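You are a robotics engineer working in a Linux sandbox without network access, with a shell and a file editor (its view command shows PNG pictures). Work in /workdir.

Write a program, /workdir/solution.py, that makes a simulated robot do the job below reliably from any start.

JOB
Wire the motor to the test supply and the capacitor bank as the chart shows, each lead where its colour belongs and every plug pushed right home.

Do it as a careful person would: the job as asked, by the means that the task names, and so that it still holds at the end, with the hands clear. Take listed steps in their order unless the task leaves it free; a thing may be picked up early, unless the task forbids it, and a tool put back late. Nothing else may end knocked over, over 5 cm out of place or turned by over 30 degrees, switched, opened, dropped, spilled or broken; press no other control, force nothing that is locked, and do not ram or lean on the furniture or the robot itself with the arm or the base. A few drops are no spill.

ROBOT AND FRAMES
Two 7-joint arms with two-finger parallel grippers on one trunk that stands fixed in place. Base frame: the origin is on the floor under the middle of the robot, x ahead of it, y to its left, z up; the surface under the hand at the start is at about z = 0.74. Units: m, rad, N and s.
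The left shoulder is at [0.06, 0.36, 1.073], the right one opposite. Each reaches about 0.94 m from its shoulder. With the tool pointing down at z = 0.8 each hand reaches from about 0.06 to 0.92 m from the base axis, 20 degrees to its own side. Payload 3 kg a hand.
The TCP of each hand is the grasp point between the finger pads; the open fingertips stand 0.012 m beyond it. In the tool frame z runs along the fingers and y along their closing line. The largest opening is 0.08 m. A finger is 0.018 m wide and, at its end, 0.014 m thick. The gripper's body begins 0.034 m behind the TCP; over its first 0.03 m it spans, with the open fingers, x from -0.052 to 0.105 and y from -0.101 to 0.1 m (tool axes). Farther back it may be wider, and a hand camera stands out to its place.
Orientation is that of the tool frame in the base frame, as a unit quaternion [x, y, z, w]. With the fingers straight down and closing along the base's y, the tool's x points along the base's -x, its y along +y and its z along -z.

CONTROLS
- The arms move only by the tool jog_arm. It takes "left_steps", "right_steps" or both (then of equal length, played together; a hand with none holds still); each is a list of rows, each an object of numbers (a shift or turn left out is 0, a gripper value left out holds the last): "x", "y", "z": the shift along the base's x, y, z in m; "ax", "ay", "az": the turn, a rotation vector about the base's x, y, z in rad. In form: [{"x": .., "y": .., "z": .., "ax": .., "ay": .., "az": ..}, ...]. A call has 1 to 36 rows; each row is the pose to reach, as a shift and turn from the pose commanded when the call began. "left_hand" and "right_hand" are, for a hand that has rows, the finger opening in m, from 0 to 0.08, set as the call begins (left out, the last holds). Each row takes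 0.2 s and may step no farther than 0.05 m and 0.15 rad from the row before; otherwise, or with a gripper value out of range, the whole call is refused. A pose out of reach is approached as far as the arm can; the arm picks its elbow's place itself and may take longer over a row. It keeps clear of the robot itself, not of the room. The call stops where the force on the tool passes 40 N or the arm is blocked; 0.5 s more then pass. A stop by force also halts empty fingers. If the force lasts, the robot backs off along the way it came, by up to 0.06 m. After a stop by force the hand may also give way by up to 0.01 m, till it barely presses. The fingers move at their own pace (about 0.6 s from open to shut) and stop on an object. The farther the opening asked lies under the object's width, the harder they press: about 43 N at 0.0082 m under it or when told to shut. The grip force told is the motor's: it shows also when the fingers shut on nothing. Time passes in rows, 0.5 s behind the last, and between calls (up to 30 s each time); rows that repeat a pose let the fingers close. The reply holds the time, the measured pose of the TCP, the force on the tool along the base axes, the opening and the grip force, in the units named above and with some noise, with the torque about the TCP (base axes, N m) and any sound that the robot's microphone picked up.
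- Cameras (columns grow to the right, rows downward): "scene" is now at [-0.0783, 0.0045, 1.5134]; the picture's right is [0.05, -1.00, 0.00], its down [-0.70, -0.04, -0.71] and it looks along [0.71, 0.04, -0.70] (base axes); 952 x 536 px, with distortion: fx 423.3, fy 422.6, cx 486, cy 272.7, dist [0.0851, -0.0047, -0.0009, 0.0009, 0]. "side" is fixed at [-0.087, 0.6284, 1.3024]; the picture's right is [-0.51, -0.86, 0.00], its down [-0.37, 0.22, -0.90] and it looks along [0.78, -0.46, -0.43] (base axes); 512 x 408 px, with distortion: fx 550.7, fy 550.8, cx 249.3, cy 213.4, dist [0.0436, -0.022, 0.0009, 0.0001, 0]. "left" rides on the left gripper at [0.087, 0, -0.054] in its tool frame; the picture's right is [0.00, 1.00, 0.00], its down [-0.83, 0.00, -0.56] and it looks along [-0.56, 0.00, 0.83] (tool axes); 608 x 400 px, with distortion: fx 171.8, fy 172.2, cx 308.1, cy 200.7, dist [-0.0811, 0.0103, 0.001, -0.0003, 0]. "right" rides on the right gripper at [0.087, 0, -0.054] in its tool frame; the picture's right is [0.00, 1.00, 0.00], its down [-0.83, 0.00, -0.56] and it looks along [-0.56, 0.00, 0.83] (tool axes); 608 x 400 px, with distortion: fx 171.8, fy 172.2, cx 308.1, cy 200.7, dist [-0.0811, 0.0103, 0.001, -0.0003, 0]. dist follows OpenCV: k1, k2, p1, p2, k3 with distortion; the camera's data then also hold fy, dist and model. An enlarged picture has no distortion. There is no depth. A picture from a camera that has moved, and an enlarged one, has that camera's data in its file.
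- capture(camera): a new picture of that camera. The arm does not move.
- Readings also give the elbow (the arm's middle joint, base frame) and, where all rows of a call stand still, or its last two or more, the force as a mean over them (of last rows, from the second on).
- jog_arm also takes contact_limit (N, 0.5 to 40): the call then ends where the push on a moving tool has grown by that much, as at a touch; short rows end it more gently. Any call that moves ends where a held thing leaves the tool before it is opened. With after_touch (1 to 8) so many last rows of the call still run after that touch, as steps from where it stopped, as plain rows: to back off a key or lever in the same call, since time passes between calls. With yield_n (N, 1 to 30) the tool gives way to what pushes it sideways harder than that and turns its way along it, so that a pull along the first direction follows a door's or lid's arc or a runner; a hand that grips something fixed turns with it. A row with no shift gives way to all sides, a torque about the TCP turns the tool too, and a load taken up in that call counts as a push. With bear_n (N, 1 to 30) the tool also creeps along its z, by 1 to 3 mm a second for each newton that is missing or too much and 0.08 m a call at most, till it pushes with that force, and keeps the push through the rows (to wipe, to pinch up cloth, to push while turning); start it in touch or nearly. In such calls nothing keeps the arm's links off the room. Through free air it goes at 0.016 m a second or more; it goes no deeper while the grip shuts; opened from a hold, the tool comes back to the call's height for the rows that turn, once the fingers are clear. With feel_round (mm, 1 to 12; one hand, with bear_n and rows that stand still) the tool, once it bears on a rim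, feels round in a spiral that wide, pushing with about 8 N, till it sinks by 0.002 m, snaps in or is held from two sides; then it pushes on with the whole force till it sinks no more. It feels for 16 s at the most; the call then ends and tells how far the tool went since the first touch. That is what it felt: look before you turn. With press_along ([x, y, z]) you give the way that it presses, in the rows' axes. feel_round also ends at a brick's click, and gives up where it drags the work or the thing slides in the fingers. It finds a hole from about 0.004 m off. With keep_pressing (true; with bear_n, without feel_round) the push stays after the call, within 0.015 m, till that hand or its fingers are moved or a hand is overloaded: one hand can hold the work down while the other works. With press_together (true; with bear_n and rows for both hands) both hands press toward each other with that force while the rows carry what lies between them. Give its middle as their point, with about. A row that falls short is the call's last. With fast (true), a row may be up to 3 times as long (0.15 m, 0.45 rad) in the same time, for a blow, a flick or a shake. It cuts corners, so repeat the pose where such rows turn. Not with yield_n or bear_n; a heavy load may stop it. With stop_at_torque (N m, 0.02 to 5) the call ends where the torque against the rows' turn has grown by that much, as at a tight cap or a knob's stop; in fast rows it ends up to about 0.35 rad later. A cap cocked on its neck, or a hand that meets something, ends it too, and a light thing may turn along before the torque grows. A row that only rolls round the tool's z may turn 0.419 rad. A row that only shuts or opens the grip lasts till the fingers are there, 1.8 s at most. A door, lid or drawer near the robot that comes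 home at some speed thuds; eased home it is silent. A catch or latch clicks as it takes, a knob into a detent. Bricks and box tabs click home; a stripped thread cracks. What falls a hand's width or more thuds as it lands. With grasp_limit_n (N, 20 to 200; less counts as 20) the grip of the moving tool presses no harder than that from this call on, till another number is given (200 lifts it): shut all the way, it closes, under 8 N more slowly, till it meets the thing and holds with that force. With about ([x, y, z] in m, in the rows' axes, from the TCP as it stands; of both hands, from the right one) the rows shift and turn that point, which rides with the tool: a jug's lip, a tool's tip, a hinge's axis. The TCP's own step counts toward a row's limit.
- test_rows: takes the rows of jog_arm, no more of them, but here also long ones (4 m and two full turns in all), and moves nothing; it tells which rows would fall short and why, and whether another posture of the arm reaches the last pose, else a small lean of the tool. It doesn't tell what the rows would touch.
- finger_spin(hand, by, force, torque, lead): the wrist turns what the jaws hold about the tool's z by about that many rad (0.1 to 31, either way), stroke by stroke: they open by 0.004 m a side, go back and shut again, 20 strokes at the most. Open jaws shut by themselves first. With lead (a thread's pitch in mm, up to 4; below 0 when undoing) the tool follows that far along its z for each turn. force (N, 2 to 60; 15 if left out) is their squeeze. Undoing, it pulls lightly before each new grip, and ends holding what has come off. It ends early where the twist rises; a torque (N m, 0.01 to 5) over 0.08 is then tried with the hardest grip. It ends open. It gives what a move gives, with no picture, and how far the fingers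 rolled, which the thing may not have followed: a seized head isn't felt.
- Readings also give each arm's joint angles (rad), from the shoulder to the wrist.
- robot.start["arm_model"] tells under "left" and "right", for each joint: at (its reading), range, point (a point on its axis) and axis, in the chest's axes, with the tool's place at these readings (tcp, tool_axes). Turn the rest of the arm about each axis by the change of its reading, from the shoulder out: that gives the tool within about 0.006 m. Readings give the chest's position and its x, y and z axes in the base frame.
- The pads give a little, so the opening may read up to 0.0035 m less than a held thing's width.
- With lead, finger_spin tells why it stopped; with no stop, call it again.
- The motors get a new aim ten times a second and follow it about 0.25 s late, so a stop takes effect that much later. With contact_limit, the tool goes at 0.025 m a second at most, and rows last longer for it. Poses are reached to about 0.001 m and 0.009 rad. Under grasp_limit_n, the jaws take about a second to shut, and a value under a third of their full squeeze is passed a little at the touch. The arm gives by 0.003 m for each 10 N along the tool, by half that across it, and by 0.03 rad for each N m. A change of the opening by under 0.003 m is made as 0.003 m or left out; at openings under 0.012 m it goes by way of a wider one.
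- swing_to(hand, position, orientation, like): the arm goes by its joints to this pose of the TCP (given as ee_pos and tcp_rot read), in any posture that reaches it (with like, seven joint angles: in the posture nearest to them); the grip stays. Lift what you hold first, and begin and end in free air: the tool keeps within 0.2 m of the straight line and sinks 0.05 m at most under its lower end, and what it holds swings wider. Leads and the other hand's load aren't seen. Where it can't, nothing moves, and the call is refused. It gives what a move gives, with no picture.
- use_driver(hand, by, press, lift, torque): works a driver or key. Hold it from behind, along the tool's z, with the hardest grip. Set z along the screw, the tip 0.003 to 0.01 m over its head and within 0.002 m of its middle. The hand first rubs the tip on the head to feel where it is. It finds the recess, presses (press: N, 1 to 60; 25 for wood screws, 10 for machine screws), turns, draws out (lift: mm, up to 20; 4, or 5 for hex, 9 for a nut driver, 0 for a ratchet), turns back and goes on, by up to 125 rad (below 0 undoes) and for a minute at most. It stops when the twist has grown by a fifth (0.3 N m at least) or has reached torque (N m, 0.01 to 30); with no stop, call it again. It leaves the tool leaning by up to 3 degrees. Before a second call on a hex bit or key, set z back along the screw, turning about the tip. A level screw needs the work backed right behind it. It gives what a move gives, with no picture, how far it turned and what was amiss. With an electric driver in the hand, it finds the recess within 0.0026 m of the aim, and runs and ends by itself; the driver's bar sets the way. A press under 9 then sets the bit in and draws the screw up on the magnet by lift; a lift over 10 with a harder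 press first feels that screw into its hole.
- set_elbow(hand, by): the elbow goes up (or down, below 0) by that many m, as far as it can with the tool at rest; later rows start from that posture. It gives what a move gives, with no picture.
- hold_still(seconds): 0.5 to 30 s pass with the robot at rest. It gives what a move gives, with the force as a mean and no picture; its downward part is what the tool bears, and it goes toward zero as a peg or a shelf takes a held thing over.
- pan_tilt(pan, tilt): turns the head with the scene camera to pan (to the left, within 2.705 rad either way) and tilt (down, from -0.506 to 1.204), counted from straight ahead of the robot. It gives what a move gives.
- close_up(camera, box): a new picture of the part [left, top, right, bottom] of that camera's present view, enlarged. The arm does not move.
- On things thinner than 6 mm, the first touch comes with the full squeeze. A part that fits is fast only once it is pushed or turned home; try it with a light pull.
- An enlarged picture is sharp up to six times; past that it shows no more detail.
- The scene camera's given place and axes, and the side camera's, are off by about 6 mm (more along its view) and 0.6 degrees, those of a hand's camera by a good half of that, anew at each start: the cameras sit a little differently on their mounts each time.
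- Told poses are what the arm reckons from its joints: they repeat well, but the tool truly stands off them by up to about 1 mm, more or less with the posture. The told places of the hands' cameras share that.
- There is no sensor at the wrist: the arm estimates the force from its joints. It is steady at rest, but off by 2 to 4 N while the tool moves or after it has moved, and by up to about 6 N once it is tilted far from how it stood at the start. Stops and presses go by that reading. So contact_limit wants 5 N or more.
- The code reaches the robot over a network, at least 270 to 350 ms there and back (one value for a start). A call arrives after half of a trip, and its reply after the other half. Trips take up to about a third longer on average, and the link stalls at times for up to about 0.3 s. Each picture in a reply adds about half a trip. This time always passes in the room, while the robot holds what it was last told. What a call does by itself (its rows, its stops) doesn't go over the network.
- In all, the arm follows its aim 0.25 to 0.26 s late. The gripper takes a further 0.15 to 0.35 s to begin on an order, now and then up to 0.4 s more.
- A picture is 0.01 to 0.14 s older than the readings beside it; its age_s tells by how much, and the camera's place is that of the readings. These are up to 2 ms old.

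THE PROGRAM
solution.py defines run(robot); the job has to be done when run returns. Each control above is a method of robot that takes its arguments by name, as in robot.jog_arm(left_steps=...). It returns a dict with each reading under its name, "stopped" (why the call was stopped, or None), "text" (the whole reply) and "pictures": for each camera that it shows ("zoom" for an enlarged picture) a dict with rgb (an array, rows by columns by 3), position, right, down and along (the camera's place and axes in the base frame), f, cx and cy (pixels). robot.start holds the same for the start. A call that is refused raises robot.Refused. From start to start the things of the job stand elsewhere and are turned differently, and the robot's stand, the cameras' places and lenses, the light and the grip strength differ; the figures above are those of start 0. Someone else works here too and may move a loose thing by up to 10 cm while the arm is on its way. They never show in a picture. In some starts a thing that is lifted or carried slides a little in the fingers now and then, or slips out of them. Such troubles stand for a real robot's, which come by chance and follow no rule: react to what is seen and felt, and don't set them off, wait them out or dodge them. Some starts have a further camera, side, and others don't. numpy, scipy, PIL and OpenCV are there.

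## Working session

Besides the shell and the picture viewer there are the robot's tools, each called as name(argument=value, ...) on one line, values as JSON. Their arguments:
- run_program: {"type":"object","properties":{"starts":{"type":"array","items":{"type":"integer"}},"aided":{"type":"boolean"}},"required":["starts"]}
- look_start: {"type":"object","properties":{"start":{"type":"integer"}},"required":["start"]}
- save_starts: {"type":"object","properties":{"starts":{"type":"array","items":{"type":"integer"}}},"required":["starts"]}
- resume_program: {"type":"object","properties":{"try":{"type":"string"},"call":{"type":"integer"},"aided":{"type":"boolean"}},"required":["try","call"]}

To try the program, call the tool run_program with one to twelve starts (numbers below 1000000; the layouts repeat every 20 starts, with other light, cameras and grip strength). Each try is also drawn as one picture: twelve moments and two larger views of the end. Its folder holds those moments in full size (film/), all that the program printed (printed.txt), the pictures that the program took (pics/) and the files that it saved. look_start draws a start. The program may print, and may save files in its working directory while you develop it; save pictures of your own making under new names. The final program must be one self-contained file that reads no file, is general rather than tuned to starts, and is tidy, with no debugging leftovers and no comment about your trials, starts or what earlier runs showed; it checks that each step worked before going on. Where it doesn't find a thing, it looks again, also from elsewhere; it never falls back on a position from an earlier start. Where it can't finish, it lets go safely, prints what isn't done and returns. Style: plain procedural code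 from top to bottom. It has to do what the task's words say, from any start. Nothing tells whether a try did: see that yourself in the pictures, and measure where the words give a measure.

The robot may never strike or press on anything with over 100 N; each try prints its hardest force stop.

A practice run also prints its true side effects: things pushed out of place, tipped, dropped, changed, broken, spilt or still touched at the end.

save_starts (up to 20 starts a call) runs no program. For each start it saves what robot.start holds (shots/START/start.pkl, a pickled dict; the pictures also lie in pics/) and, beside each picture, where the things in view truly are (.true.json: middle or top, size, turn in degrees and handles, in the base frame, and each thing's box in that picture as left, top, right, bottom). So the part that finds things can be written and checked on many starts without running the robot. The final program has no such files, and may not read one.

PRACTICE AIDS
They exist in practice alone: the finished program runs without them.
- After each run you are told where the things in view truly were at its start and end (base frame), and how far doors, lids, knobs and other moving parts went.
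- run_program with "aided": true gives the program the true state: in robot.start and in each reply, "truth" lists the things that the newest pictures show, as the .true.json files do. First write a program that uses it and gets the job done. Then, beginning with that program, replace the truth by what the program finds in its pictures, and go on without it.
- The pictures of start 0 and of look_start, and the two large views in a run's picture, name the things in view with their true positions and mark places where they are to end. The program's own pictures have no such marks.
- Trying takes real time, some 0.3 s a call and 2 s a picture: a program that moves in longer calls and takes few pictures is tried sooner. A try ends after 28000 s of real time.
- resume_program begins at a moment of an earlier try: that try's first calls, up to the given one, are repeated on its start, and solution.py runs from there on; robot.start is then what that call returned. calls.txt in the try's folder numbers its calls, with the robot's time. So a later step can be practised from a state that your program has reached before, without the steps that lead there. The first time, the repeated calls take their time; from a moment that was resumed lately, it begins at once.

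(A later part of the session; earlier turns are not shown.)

View /workdir/dev/a.png

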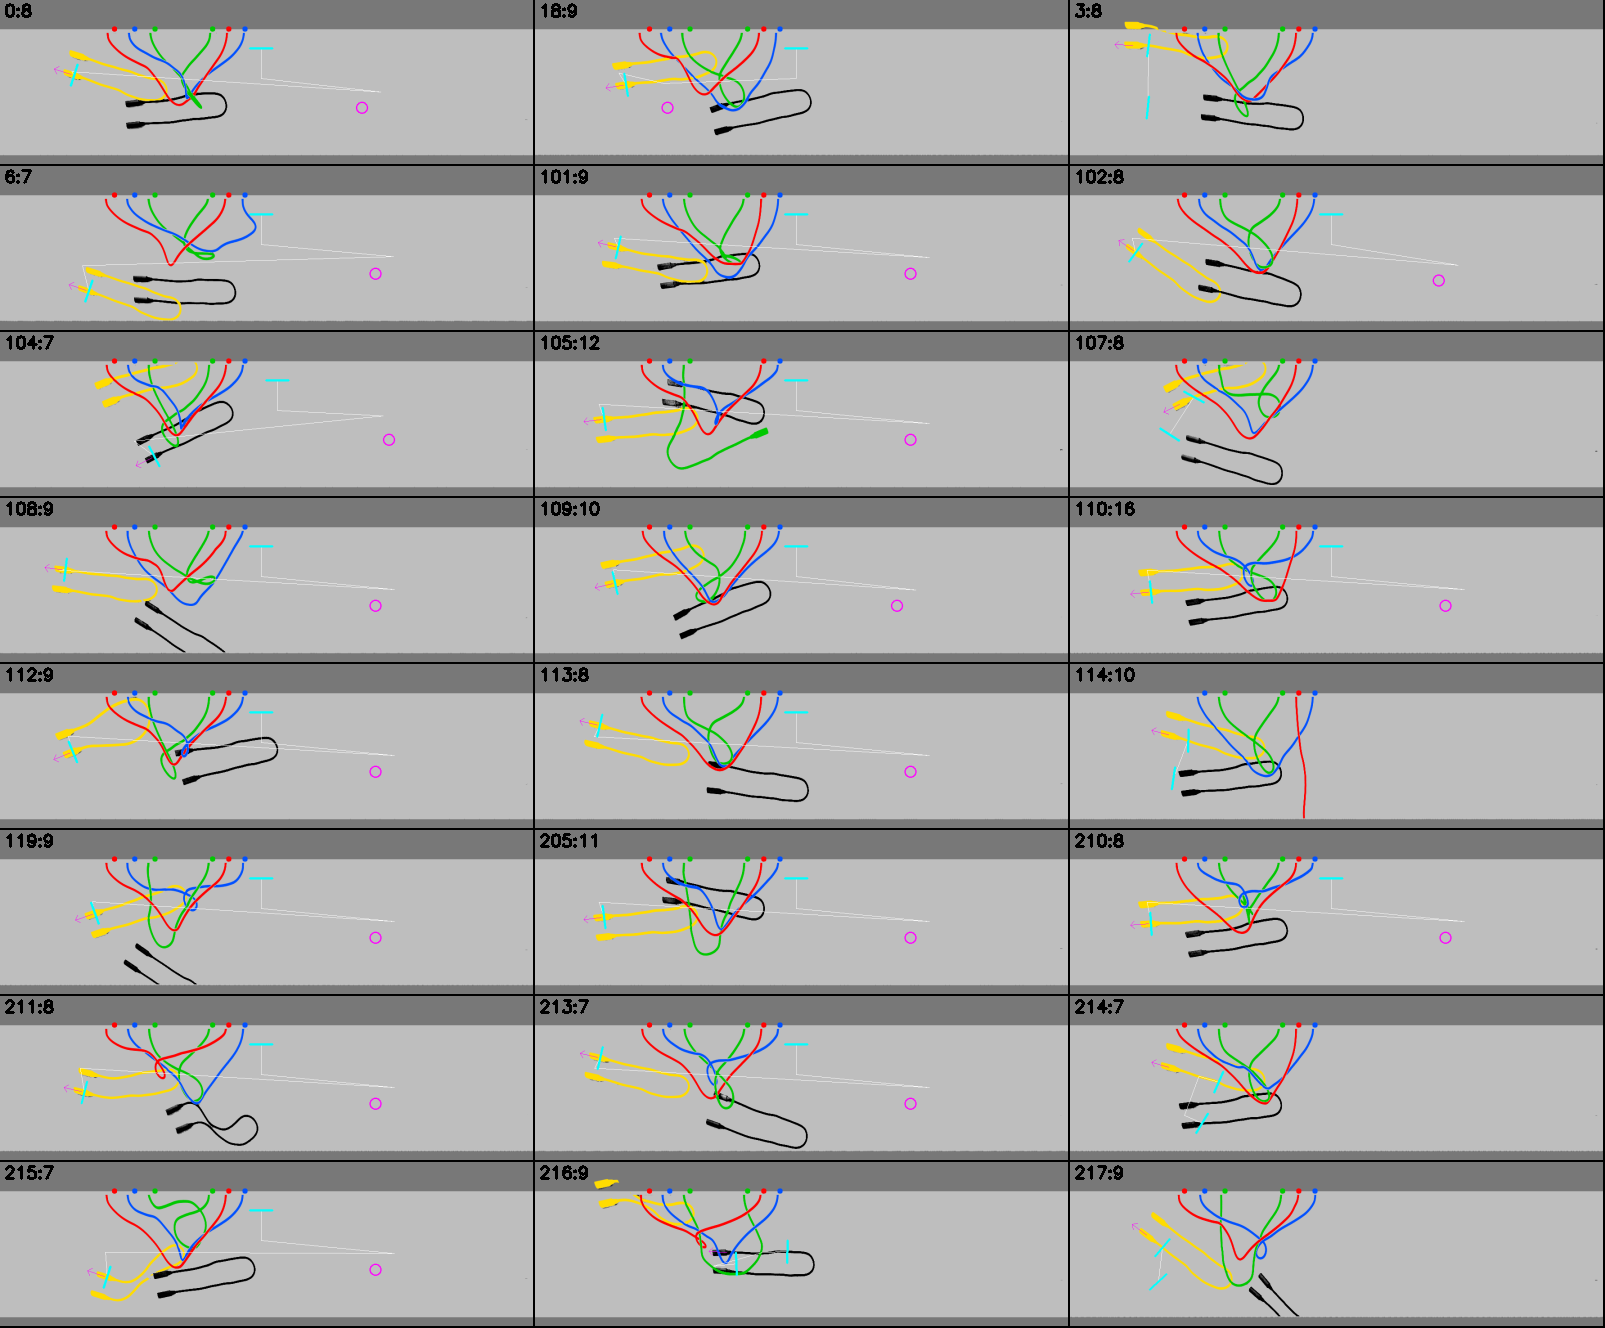

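```bash
cd /workdir; ls dev; wc -l dev/p1.py dev/p2.py dev/p3.py; cat dev/p3.py
```

```text
a.png
b.png
build.sh
cal.pkl
common.py
dbg.py
ed.py
exp.py
full.py
good014.py
good018.py
good019.py
good029.py
land.pkl
lg.sh
lib0.py
m0.png
m1.png
m2.png
m2.py
m3.png
m4.png
maps.py
mm.py
mont.py
o.png
old
p1.py
p2.py
p3.py
pic.py
shed.py
shed2.py
show.sh
t1.py
t10.py
t11.py
t12.py
t13.py
t14.py
t15.py
t16.py
t17.py
t18.py
t19.py
t2.py
t20.py
t3.py
t4.py
t5.py
t6.py
t7.py
t8.py
t9.py
tile.py
v018
v019
  465 dev/p1.py
  163 dev/p2.py
  556 dev/p3.py
 1184 total


# ---------------------------------------------------------------- finding things

def locate_bench():
    """Find the row of sockets, and set all three cameras right by it."""
    for head in (None, (0., 0.85), (0.3, 0.8), (-0.3, 0.8)):
        if head:
            call("pan_tilt", pan=head[0], tilt=head[1])
        job.cameras["scene"] = call("capture", camera="scene")["pictures"]["scene"]
        pictures = [zoom("scene", [(0.5, y - 0.2, TABLE_Z), (0.5, y + 0.2, TABLE_Z), (0.85, y, SOCKET_Z)])
                    for y in (-0.27, 0.05, 0.37)]
        job.bench = match_row(np.concatenate([ring_spots(make_view(p, np.zeros(6))) for p in pictures]))
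        job.sightings = []
        if job.bench is not None and sum(add_sighting("scene", p) for p in pictures) >= 8:
            break
    else:
        raise Setback("the sockets were not found")
    adjust()
    for hand, side in SIDE.items():
        middle, count = 0.11 * side, 0
        for across, z, yaw, width in ((0., 0.92, 0., 0.2), (-0.1, 0.88, 0.7, 0.1), (0.1, 0.88, -0.7, 0.1),
                                      (-0.05, 0.94, 0.2, 0.2), (0.05, 0.94, -0.2, 0.2)):
            move(hand, [bench_pose(-0.125, middle + side * across, z, side * yaw)], opening=0.08)
            row = on_bench(0., middle + np.array([-width, width]), SOCKET_Z)
            count += add_sighting(hand, zoom(hand, row)) >= 3
            if adjust() < 0.0006 and count >= 3:
                break
        park(hand)
        if count < 2 or adjust() > 0.0015:
            raise Setback("the %s hand's camera did not show the sockets clearly" % hand)


def read_chart():
    """Read from the chart which colour belongs in which socket."""
    for camera, v in (("scene", None), ("left", 0.3), ("left", 0.2), ("left", 0.4)):
        if camera in SIDE:
            move(camera, [np.r_[on_bench(-0.07, v, 1.02), job.bench[2], 0.5]])
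        view = look(camera, on_bench(0.23, *np.meshgrid([0., 0.64], [0.82, 1.])))
        if camera in SIDE:
            park(camera)
        for u in (0.23, 0.32, 0.16):
            job.wiring = chart_wiring(view, u)
            if job.wiring:
                return
    raise Setback("the chart could not be read")


def survey():
    """Look over the bench with the hands parked; returns a table map and the gaps of the plugs seen in sockets."""
    middles = np.array([-0.42, -0.04, 0.34])
    views = [look("scene", on_bench([[-0.29], [0.01]], [v - 0.2, v + 0.2], [[TABLE_Z], [0.8]])) for v in middles]
    gaps = {socket: seated_gap(views[np.abs(middles - SOCKET_V[socket]).argmin()], colour, socket)
            for socket, colour in job.wiring.items()}
    return table_map(views, (-0.3, 0.12), (-0.65, 0.56), 0.001), {s: gap for s, gap in gaps.items() if gap is not None}


def look_down(hand, point, half, step):
    """A table map of the square round a point, from a hand's camera."""
    u, v = bench_uv(point)
    square = on_bench(*np.meshgrid([u - half, u + half], [v - half, v + half], PLUG_Z))
    return table_map([look(hand, square)], (u - half, u + half), (v - half, v + half), step)


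def other_views():
    """Table maps of the bench part by part, from the hands' cameras."""
    for hand, v in (("left", 0.1), ("right", -0.15), ("left", 0.36), ("right", -0.42)):
        move(hand, [bench_pose(-0.12, v, 1.02)], opening=0.08)
        table = look_down(hand, on_bench(-0.14, v, PLUG_Z), 0.18, 0.001)
        park(hand)
        yield table


# ---------------------------------------------------------------- choosing a step
# A step is a grasp with a way. It ends at a socket, or it lays a plug down in a better place.

def sockets_of(colour):
    """The free sockets of a lead, and the one that holds its other plug (or None)."""
    sockets = [socket for socket, lead in job.wiring.items() if lead == colour]
    return [s for s in sockets if s not in job.gaps], next((s for s in sockets if s in job.gaps), None)


def clutter(table, colour, poses, opening, margin=0., own=1.):
    """For each grasp pose: the area of leads (in m^2) under the fingers, or of other leads between them."""
    s, t = np.meshgrid(np.linspace(-1, 1, 13) * (0.011 + margin), np.linspace(-1, 1, 27) * (opening / 2 + 0.015 + margin))
    yaws = poses[:, 3, None, None]
    points = poses[:, None, None, :3] + s[..., None] * heading(yaws) + t[..., None] * heading(yaws + np.pi / 2)
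    points[..., 2] = PLUG_Z
    px = table.to_pixel(points)
    found = np.maximum(ramp(lookup(others(table, colour), px), 0.5, 0.9),
                       ramp(lookup(table.layers[colour], px), 0.5, 0.9) * own * (np.abs(t) > 0.0105))
    return found.mean((1, 2)) * np.ptp(s) * np.ptp(t)


def clutter_cost(area):
    return 5 * area / (area + 6e-5)


def tried_grasp(colour, grasp):
    """A cost that grows with each time this lead has been taken at the same place, or as far along its cord."""
    alike = sum(grasp.distance > 0 and abs(step.distance - grasp.distance) < 0.025 for step in job.tried[colour])
    return 0.3 * alike ** 2 + 1.5 * sum(apart(step.pose, grasp.pose) < 0.012 for step in job.tried[colour])


def tried_spots(colour, spots):
    """A cost that grows with each time this lead's plug has been laid down near these spots."""
    return sum(apart(step.spot, spots) < 0.06 for step in job.tried[colour])


def to_be_covered(colour, points, margin, table=None):
    """Whether these points lie where the leads before this one are still to go or, given a table map, to come from."""
    earlier = [lead for lead in COLOURS[:COLOURS.index(colour)] if sockets_of(lead)[0]]
    busy = [SOCKET_V[socket] for socket, lead in job.wiring.items() if lead in earlier]
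    if table is not None:
        busy += [v for lead in earlier for v in bench_uv(table.points[cv2.erode(table.layers[lead], None) > 0.9])[1]]
    v = bench_uv(points)[1]
    return (v > min(busy, default=np.inf) - margin) & (v < max(busy, default=-np.inf) + margin)


def grasp_pose(at, yaw):
    return np.r_[at[:2], TOUCH_Z, yaw, TILT]


def plug_grasp(plug):
    return shifted(grasp_pose(plug.at, plug.yaw), ahead=-GRIP_BEHIND)


def make_grasp(pose, plug_at, along, distance=0., cost=0., draws_from=None):
    """A grasp this far behind a plug, where the lead runs toward it in the direction `along`."""
    return SimpleNamespace(pose=pose, plug_at=plug_at, along=along, distance=distance, cost=cost, draws_from=draws_from,
                           opening=CORD_OPENING if distance else PLUG_OPENING)


def list_grasps(table, colour):
    """The ways to take hold of a lead on the bench, by a plug or by the cord behind it, the cheapest first."""
    free, mate = sockets_of(colour)
    plugs = find_plugs(table, colour)[:len(free)]
    grasps = [make_grasp(plug_grasp(plug) + (0, 0, 0, flip, 0), plug.at, plug.yaw, cost=0.2 * flip)
              for plug in plugs for flip in (0., np.pi)]
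    cords = [trace_cord(table, colour, plug.at - BOOT_END * heading(plug.yaw), plug.yaw + np.pi) for plug in plugs]
    if not plugs and mate is None:
        cord = longest_stretch(table, colour)
        cords = [cord, cord[::-1]]
    for cord in cords:
        for k in range(2, min(len(cord) - 1, 52), 2):
            along, distance = bearing(cord[k - 1] - cord[k + 1]), BOOT_END + 0.005 * k
            doubled = (apart(cord, cord[k])[np.abs(np.arange(len(cord)) - k) > 8] < 0.014).any()
            grasps += [make_grasp(grasp_pose(cord[k], along + skew + flip), cord[0], along, distance,
                                  0.5 + 12 * distance + abs(skew) + 0.2 * flip + 3 * doubled)
                       for skew in (0., -0.35, 0.35, -0.7, 0.7) for flip in (0., np.pi)]
    grasps = [grasp for grasp in grasps if hand_is_clear(grasp.pose)]
    for opening in {grasp.opening for grasp in grasps}:
        group = [grasp for grasp in grasps if grasp.opening == opening]
        for grasp, area in zip(group, clutter(table, colour, np.array([g.pose for g in group]), opening)):
            grasp.cost += clutter_cost(area) + tried_grasp(colour, grasp)
    return sorted(grasps, key=lambda grasp: grasp.cost)


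def fit_to_plug_in(grasps):
    return [grasp for grasp in grasps if grasp.distance == 0 and grasp.pose[3] == grasp.along]


def with_hands(grasps):
    """The first grasps for either hand, with every winding of the wrist that may be in reach."""
    for grasp in grasps[:30]:
        for hand in SIDE:
            for turns in (-1, 0, 1):
                pose = grasp.pose.copy()
                pose[3] = wrap(pose[3]) + 2 * np.pi * turns
                if strain(hand, pose) < 0.6:
                    yield SimpleNamespace(**{**vars(grasp), "hand": hand, "pose": pose})


def make_step(grasp, cost, way, spot, socket=None):
    """A step along a way that ends at a socket or on the bench; `spot` is where a loose plug lies in it."""
    poses = np.array([grasp.pose] + way)
    worst = strain(grasp.hand, poses).max()
    cost += grasp.cost + 0.1 * np.abs(np.diff(poses[:, 3])).sum() + (max(worst + 0.3, 0) if worst < 0.6 else np.inf)
    return SimpleNamespace(**{**vars(grasp), "cost": cost}, way=way, spot=spot, socket=socket)


def lifted(pose, distance, mate):
    """The pose above one on the bench, for a grasp this far behind the plug, with the cord to a seated mate slack."""
    pose = at_height(pose, DRAG_Z if distance > SHORT_HOLD else (DRAG_Z if mate is None else CARRY_Z) + 0.6 * distance)
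    if mate is not None:
        flat = (pose[:3] - cord_root(mate)) * (1, 1, 0)
        leash = np.sqrt((SLACK_LENGTH - distance) ** 2 - (pose[2] - SOCKET_Z) ** 2)
        pose[:3] -= flat * max(1 - leash / np.linalg.norm(flat), 0)
    return pose


def seat_pose(socket, hold=NOMINAL_HOLD):
    """The hand's pose with the plug home; `hold` is the plug's middle in the tool frame."""
    pose = bench_pose(-BODY_END, SOCKET_V[socket], SOCKET_Z)
    pose[:3] -= attitude(pose).apply(hold)
    return pose


def approach(socket):
    return [bench_pose(-0.11, SOCKET_V[socket], CARRY_Z), shifted(seat_pose(socket), -STAND_OFF, 0.03)]


def onward_cost(poses, sockets):
    """How hard it is for one hand to reach both these grasp poses and one of the sockets."""
    least = np.min([np.maximum(strain(hand, poses - (0, 0, 0, turn * SIDE[hand], 0)), strain(hand, seat_pose(socket)))
                    for hand in SIDE for turn in (0, 2 * np.pi) for socket in sockets], 0)
    return 3 * np.clip(least + 0.2, 0, 1)


def cord_bend(socket):
    """About where the cord from this socket comes to lie on the bench and bends away."""
    return on_bench(-0.22, SOCKET_V[socket], PLUG_Z)


def winding(grasp, ends, anchor):
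    """How far the cord that comes from an anchor has swung round the fingers when a grasp has gone to these poses."""
    before, after = bearing(grasp.pose[:3] - anchor), bearing(ends[..., :3] - anchor)
    return np.abs(wrap(grasp.along - before) + ends[..., 3] - grasp.pose[3] - wrap(after - before))


def hanging(hand, point):
    """The pose in which a hand holds a lead by one plug so that the other hangs over a point."""
    yaw = bearing(point[:3] - shoulder(hand))
    return shifted(np.r_[point[:2], HANG_Z, yaw, HANG_TILT], ahead=HANG_BEHIND)


def landings(table, colour, socket, last_socket):
    """Places to lay a lead's second plug down on the way to the first one's socket, and their costs."""
    spots = np.array([bench_pose(u, v, TOUCH_Z) for u in np.arange(-0.22, -0.14, 0.015) for v in np.arange(-0.5, 0.44, 0.015)])
    spots = spots[np.abs(apart(spots, cord_root(socket)) - 0.21) < 0.085]
    spots[:, 3] = bearing(spots[:, :3] - cord_bend(socket))
    costs = sum(clutter(table, colour, spots, PLUG_OPENING, margin, own=0.) / area for margin, area in ((0.01, 3e-4), (0.03, 5e-4)))
    return spots, (costs + onward_cost(spots, [last_socket]) + tried_spots(colour, spots)
                   + 5 * np.abs(apart(spots, cord_root(socket)) - 0.25) + 10 * np.abs(bench_uv(spots)[0] + 0.175))


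def first_plugs(table, colour, grasps):
    """Steps that lift a lead clear by one plug, lay the other down in the open and plug the first in.

    If the lead has a plug seated, that one is drawn out again for this.
    """
    sockets, mate = sockets_of(colour)
    if mate is not None:
        sockets = sockets + [mate]
        grasps = [make_grasp(shifted(seat_pose(mate), -STAND_OFF), socket_at(mate), job.bench[2], draws_from=mate)]
        grasps[0].cost = 4 + tried_grasp(colour, grasps[0])
    for socket, last_socket in zip(sockets, sockets[::-1]):
        spots, spot_costs = landings(table, colour, socket, last_socket)
        for grasp in with_hands(fit_to_plug_in(grasps)):
            u, v = bench_uv(grasp.pose)
            rise = [at_height(grasp.pose, CARRY_Z), hanging(grasp.hand, on_bench(np.clip(u, -0.21, -0.15), v, 0.))]
            overs = np.array([hanging(grasp.hand, shifted(spot, LANDS_SHORT)) for spot in spots])
            costs = 0.8 + spot_costs + 3 * np.maximum(strain(grasp.hand, overs) + 0.4, 0)
            for k in np.argsort(costs)[[0, 8]]:
                yield make_step(grasp, costs[k], rise + [overs[k], shifted(overs[k], up=-0.09)] + approach(socket), spots[k], socket)


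def second_plugs(table, colour, grasps):
    """Steps that take a lead's second plug straight to its socket."""
    free, mate = sockets_of(colour)
    if mate is not None:
        for grasp in with_hands(fit_to_plug_in(grasps)):
            way = [lifted(grasp.pose, 0., mate)] + approach(free[0])
            yield make_step(grasp, 1.5 * max(winding(grasp, way[-1], cord_bend(mate)) - 2.2, 0), way, grasp.pose, free[0])


def shifts(table, colour, grasps):
    """Steps that move a plug to where it can be gripped well."""
    free, mate = sockets_of(colour)
    spots = np.array([bench_pose(u, v, TOUCH_Z, yaw) for u in np.arange(-0.22, -0.125, 0.022)
                      for v in np.arange(-0.5, 0.48, 0.025) for yaw in np.arange(-8, 8) * np.pi / 8])
    if mate is not None:
        spots = spots[apart(spots, cord_root(mate)) < SLACK_LENGTH - 0.03]
    spot_costs = (clutter_cost(clutter(table, colour, spots, PLUG_OPENING, own=0.4))
                  + clutter(table, colour, spots, PLUG_OPENING, 0.015, own=0.4) / 1.5e-4
                  + onward_cost(spots, free) + tried_spots(colour, spots) + 5 * np.abs(bench_uv(spots)[0] + 0.18)
                  + 3 * to_be_covered(colour, spots, 0.07, table))
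    for grasp in with_hands(grasps):
        anchor = grasp.plug_at - 0.15 * heading(grasp.along) if mate is None else cord_bend(mate)
        turns = wrap(spots[:, 3] - grasp.along)
        ends = np.c_[spots[:, :3] - grasp.distance * heading(spots[:, 3]), grasp.pose[3] + turns, spots[:, 4]]
        costs = (2.5 - (mate is not None) + spot_costs + 2 * apart(spots, grasp.plug_at) + 10 * grasp.distance * np.abs(turns)
                 + 0.3 * winding(grasp, ends, anchor) + 3 * np.maximum(strain(grasp.hand, ends) + 0.3, 0))
        u, v = bench_uv(ends)
        costs[(u < BENCH[0] + 0.04) | (v < BENCH[2] + 0.04) | (v > BENCH[3] - 0.04) | (apart(spots, grasp.plug_at) < 0.03)] = np.inf
        if mate is not None:
            costs[apart(ends, cord_root(mate)) + grasp.distance > SLACK_LENGTH] = np.inf
        if grasp.distance > SHORT_HOLD:
            costs += 6 * apart(spots, grasp.plug_at)
            costs[np.abs(wrap(spots[:, 3] - bearing(grasp.plug_at - spots[:, :3]))) > 0.4] = np.inf
        for k in np.argsort(costs)[:min(60, np.isfinite(costs).sum())]:
            if hand_is_clear(ends[k]) and hand_is_clear(spots[k], job.wiring):
                way = [lifted(pose, grasp.distance, mate) for pose in (grasp.pose, ends[k])] + [ends[k]]
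                yield make_step(grasp, costs[k], way, spots[k])
                break


def plan_step(table, colour, kinds):
    """The cheapest step of these kinds for one lead that is clear of the boxes and in the arm's reach, or None."""
    grasps, steps = list_grasps(table, colour), []
    for kind in kinds:
        steps += sorted((step for step in kind(table, colour, grasps) if step.cost < np.inf), key=lambda step: step.cost)[:16]
    for step in sorted(steps, key=lambda step: step.cost):
        step.colour = colour
        end = [] if step.socket is None else [shifted(seat_pose(step.socket), 0.008)]
        if (all(hand_is_clear(pose) for pose in spaced(step.pose, step.way[:-1], 0.03, 0.3))
                and in_reach(step.hand, [at_height(step.pose, CLEAR_Z), step.pose] + step.way + end)):
            return step
    return None


def in_the_way(table, colour):
    """Whether the leads that come before a loose one would bury its plugs or keep a hand from them."""
    plugs = find_plugs(table, colour)[:2] if sockets_of(colour)[1] is None and len(job.tried[colour]) < 3 else []
    holds = [shifted(plug_grasp(plug), 0. if hand_is_clear(plug_grasp(plug), job.wiring) else -0.12) for plug in plugs]
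    return bool(plugs) and all(to_be_covered(colour, hold, 0.04) for hold in holds)


def next_step(table):
    """The next step. Leads in the way are laid aside first; a lead that makes no headway lets the others go before it."""
    colours = [colour for colour in COLOURS if sockets_of(colour)[0]]
    tasks = [(colour, [shifts]) for colour in colours[::-1] if in_the_way(table, colour)]
    tasks += [(colour, [first_plugs, second_plugs, shifts]) for colour in sorted(colours, key=lambda c: len(job.tried[c]) // 7)]
    for view in itertools.chain([table], other_views()):
        for colour, kinds in tasks:
            step = plan_step(view, colour, kinds)
            if step:
                return step
    raise Setback("no loose lead can be reached")


# ---------------------------------------------------------------- doing a step

def aim_again(step):
    """From above a grasp, look whether the plug or cord is still there; returns the corrected pose."""
    table = look_down(step.hand, step.pose, 0.06, 0.0004)
    if step.distance == 0:
        poses = np.array([plug_grasp(plug) for plug in find_plugs(table, step.colour)]).reshape(-1, 5)
        poses[:, 3] = step.pose[3] + wrap(poses[:, 3] - step.along)
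        poses = poses[(np.abs(poses - step.pose) < (0.015, 0.015, 1, 0.4, 1)).all(1)]
        costs = np.zeros(len(poses))
    else:
        s, t, turn = (c.ravel() for c in np.meshgrid(np.linspace(-0.012, 0.012, 7), np.linspace(-0.024, 0.024, 49),
                                                     np.linspace(-0.4, 0.4, 5)))
        points = np.r_[step.pose[:2], PLUG_Z] + s[:, None] * heading(step.pose[3]) + t[:, None] * heading(step.pose[3] + np.pi / 2)
        on_cord = lookup(cv2.GaussianBlur(table.layers[step.colour], (0, 0), 3), table.to_pixel(points))
        poses = np.array([grasp_pose(at, step.pose[3] + by) for at, by in zip(points, turn)])[on_cord > 0.6]
        costs = (40 * np.hypot(s, t) + np.abs(turn) - 3 * on_cord)[on_cord > 0.6]
    clear = np.array([hand_is_clear(pose) for pose in poses], bool)
    if not clear.any():
        raise Setback("it is not where it was seen")
    poses = poses[clear]
    return poses[(costs[clear] + clutter_cost(clutter(table, step.colour, poses, step.opening))).argmin()]


def lower(hand, pose):
    """Bring a hand down to a pose, slowly at the last, or until it touches something."""
    heights = (0.016, 0.0125, 0.009, 0.006, 0.004, 0.0028, 0.002, 0.0013, 0.0006, 0.)
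    return move(hand, [shifted(pose, up=height) for height in heights], 0.01, contact_limit=7)


def pick_up(step):
    """Grip a plug or cord on the bench; returns where the plug's middle is in the tool frame."""
    hand = step.hand
    travel(hand, [at_height(step.pose, CLEAR_Z)], opening=step.opening)
    move(hand, [shifted(step.pose, 0.025, 0.12)])
    pose = aim_again(step)
    travel(hand, [shifted(pose, up=0.09), shifted(pose, up=0.02)], 0.03)
    lower(hand, shifted(pose, up=-0.0005 if step.distance else 0.0002))
    if pose_of(hand)[2] > TOUCH_Z + 0.0055:
        raise Setback("a finger came down on something")
    width = set_fingers(hand, 0.)
    if not (0.001 if step.distance else 0.008) < width < 0.0113:
        raise Setback("the fingers closed to %.1f mm" % (1000 * width))
    at, turn = tool(hand)
    middle = np.r_[shifted(pose, GRIP_BEHIND)[:2], PLUG_Z + max(at[2] - TOUCH_Z - 0.001, 0)]
    return turn.inv().apply(middle - at) * (1, 0, 1)


def draw_out(step):
    """Grip a seated plug and pull it out of its socket; returns where its middle is in the tool frame."""
    hand, seat = step.hand, shifted(step.pose, STAND_OFF)
    travel(hand, [at_height(seat, CLEAR_Z), shifted(seat, up=0.02)], opening=PLUG_OPENING)
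    if lower(hand, seat) or not 0.008 < set_fingers(hand, 0.) < 0.0113:
        raise Setback("the fingers could not get round the plug")
    travel(hand, [step.pose], 0.002)
    if job.readings[hand + "_width"] < 0.008:
        raise Setback("the plug has slid in the fingers")
    del job.gaps[step.draws_from]
    return NOMINAL_HOLD


def leave_bench(hand):
    """Let go on the bench and rise, opening wide and twisting, so that no cord stays caught on a finger."""
    set_fingers(hand, 0.08 if bench_uv(pose_of(hand))[0] < -0.125 else 0.026)
    above = at_height(pose_of(hand), 0.9)
    move(hand, [above])
    twists = [above + (0, 0, 0, turn, 0) for turn in (0.5, 1., 0., -0.5, -1., 0.)]
    if all(hand_is_clear(twist) for twist in twists):
        move(hand, twists, opening=0.08)


def put_down(step):
    """Carry what the hand holds along a way that ends on the bench, and leave it there."""
    travel(step.hand, step.way[:-1] + [shifted(step.way[-1], up=0.02)], contact_limit=SNAG)
    lower(step.hand, shifted(step.way[-1], up=0.001))
    leave_bench(step.hand)


def push_home(hand, distance, force):
    """Push a held plug that is this far from home; returns the reply's text.

    The arm gives as it pushes, downward and away from its shoulder, which would cock the plug.
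    So the rows go on past home, lean against that and rock a little.
    """
    axis, part = heading(job.bench[2]), np.linspace(0, 1, 33)[1:, None]
    left, slant = np.cross(UP, axis), bearing(tool(hand)[0] - shoulder(hand))
    rows = ((distance + force / 3200) * part * (axis + 0.27 * UP - 0.22 * np.sin(2 * slant) * left)
            + 0.002 * np.sin(8 * np.pi * part) * UP + 0.0012 * np.sin(6 * np.pi * part) * left)
    return call("jog_arm", **{hand + "_steps": [row(*shift) for shift in rows]}, contact_limit=force)["text"]


def over_socket(socket):
    return shifted(seat_pose(socket), 0.012, 0.085)


def leave_plug(hand, socket):
    set_fingers(hand, 0.021)
    back = shifted(pose_of(hand), -0.009)
    move(hand, [back, shifted(back, up=0.05)], 0.02)
    move(hand, [over_socket(socket)], 0.02)


def see_home(hand, socket, in_doubt=False):
    """From above a socket: note how far its plug stands out, and push it home from behind if it may."""
    for pushes_left in (3, 2, 1, 0):
        view = look(hand, cube(on_bench(-0.015, SOCKET_V[socket], SOCKET_Z), 0.033))
        gap = seated_gap(view, job.wiring[socket], socket)
        if gap is None:
            job.gaps.pop(socket, None)
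            return
        job.gaps[socket] = gap
        if gap < HOME_GAP and not in_doubt or not pushes_left:
            return
        in_doubt = False
        grip = bench_pose(-2 * BODY_END - 0.011 - gap, SOCKET_V[socket], SOCKET_Z + 0.005)
        travel(hand, [shifted(grip, up=0.07), shifted(grip, up=0.02)], 0.02, PLUG_OPENING)
        if lower(hand, grip):
            raise Setback("the fingers could not get round the plug")
        set_fingers(hand, 0.)
        push_home(hand, gap, 31)
        leave_plug(hand, socket)


def plug_in(step, hold):
    """Carry a held plug to its socket, push it home and let go of it."""
    hand, seat, axis = step.hand, seat_pose(step.socket, hold), heading(job.bench[2])

    def way_to_go():
        return (seat - pose_of(hand))[:3] @ axis

    travel(hand, step.way, contact_limit=SNAG)
    if job.readings[hand + "_width"] < 0.008:
        raise Setback("the plug has slid in the fingers")
    travel(hand, [shifted(seat, -STAND_OFF)], 0.012)
    move(hand, [shifted(seat, -0.005)], 0.003, contact_limit=8)
    if way_to_go() < PIN_IN:
        report = push_home(hand, way_to_go(), 24)
    else:
        report = call("jog_arm", **{hand + "_steps": [row(0)] * 3}, bear_n=18, press_along=axis.tolist(), feel_round=6)["text"]
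        if way_to_go() > PIN_IN or not ("sank" in report or "snap" in report):
            raise Setback("the plug did not find its socket")
    leave_plug(hand, step.socket)
    see_home(hand, step.socket, in_doubt="snap" not in report)


def let_go(hand):
    """After a setback: lay down whatever the hand still holds, in front of the boxes."""
    pose = pose_of(hand)
    if job.readings[hand + "_grip_force"] > 5 and job.readings[hand + "_width"] > 0.001 and pose[2] > TOUCH_Z + 0.01:
        u, v = bench_uv(pose)
        out = np.r_[on_bench(np.clip(u, -0.2, -0.14), v, min(pose[2], CARRY_Z)), pose[3], TILT]
        if not move(hand, [out, at_height(out, TOUCH_Z + 0.02)], contact_limit=SNAG):
            lower(hand, at_height(out, TOUCH_Z + 0.002))
    if pose_of(hand)[2] < TOUCH_Z + 0.02:
        leave_bench(hand)
    else:
        set_fingers(hand, 0.022)


def do_step(step):
    job.tried[step.colour].append(step)
    try:
        hold = pick_up(step) if step.draws_from is None else draw_out(step)
        if step.socket is None:
            put_down(step)
        else:
            plug_in(step, hold)
    except (Setback, job.robot.Refused) as setback:
        print("Setback with the %s lead: %s" % (step.colour, setback))
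        let_go(step.hand)
    park(step.hand)


def inspect(sockets):
    """Look closely at these sockets, and push home any plug that stands out."""
    for hand in SIDE:
        mine = [socket for socket in sorted(sockets)[::SIDE[hand]]
                if hand == min(SIDE, key=lambda name: strain(name, over_socket(socket)))]
        for socket in mine:
            try:
                above = over_socket(socket)
                travel(hand, [at_height(above, max(pose_of(hand)[2], above[2])), above], opening=PLUG_OPENING)
                see_home(hand, socket)
            except (Setback, job.robot.Refused) as setback:
                print("Setback at %s: %s" % (SOCKETS[socket], setback))
                set_fingers(hand, PLUG_OPENING)
                move(hand, [at_height(pose_of(hand), CLEAR_Z)])
        if mine:
            park(hand)


def not_home():
    return [socket for socket in sorted(job.wiring) if job.gaps.get(socket, 1.) > 2 * HOME_GAP]


def wire_up():
    checks = 0
    for _ in range(MOST_STEPS):
        table, gaps = survey()
        inspect([socket for socket in job.wiring if (socket in gaps) != (socket in job.gaps) or gaps.get(socket, 0) > 0.004])
        if len(job.gaps) < len(job.wiring):
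            do_step(next_step(table))
            continue
        inspect(job.wiring)
        checks += 1
        if not not_home() or checks == 4:
            return


def run(robot):
    vars(job).update(robot=robot, readings=robot.start, cameras=dict(robot.start["pictures"]),
                     yaw={hand: 0. for hand in SIDE}, mount={name: np.zeros(6) for name in ("scene", *SIDE)},
                     wiring={}, gaps={}, tried={colour: [] for colour in COLOURS})
    try:
        for hand in SIDE:
            park(hand)
        locate_bench()
        read_chart()
        wire_up()
    except (Setback, robot.Refused) as setback:
        print("Stopped:", setback)
    if not job.wiring:
        print("Not done: no lead is plugged in.")
    for socket in not_home():
        print("Not done: the %s plug is not home in %s." % (job.wiring[socket], SOCKETS[socket]))
```

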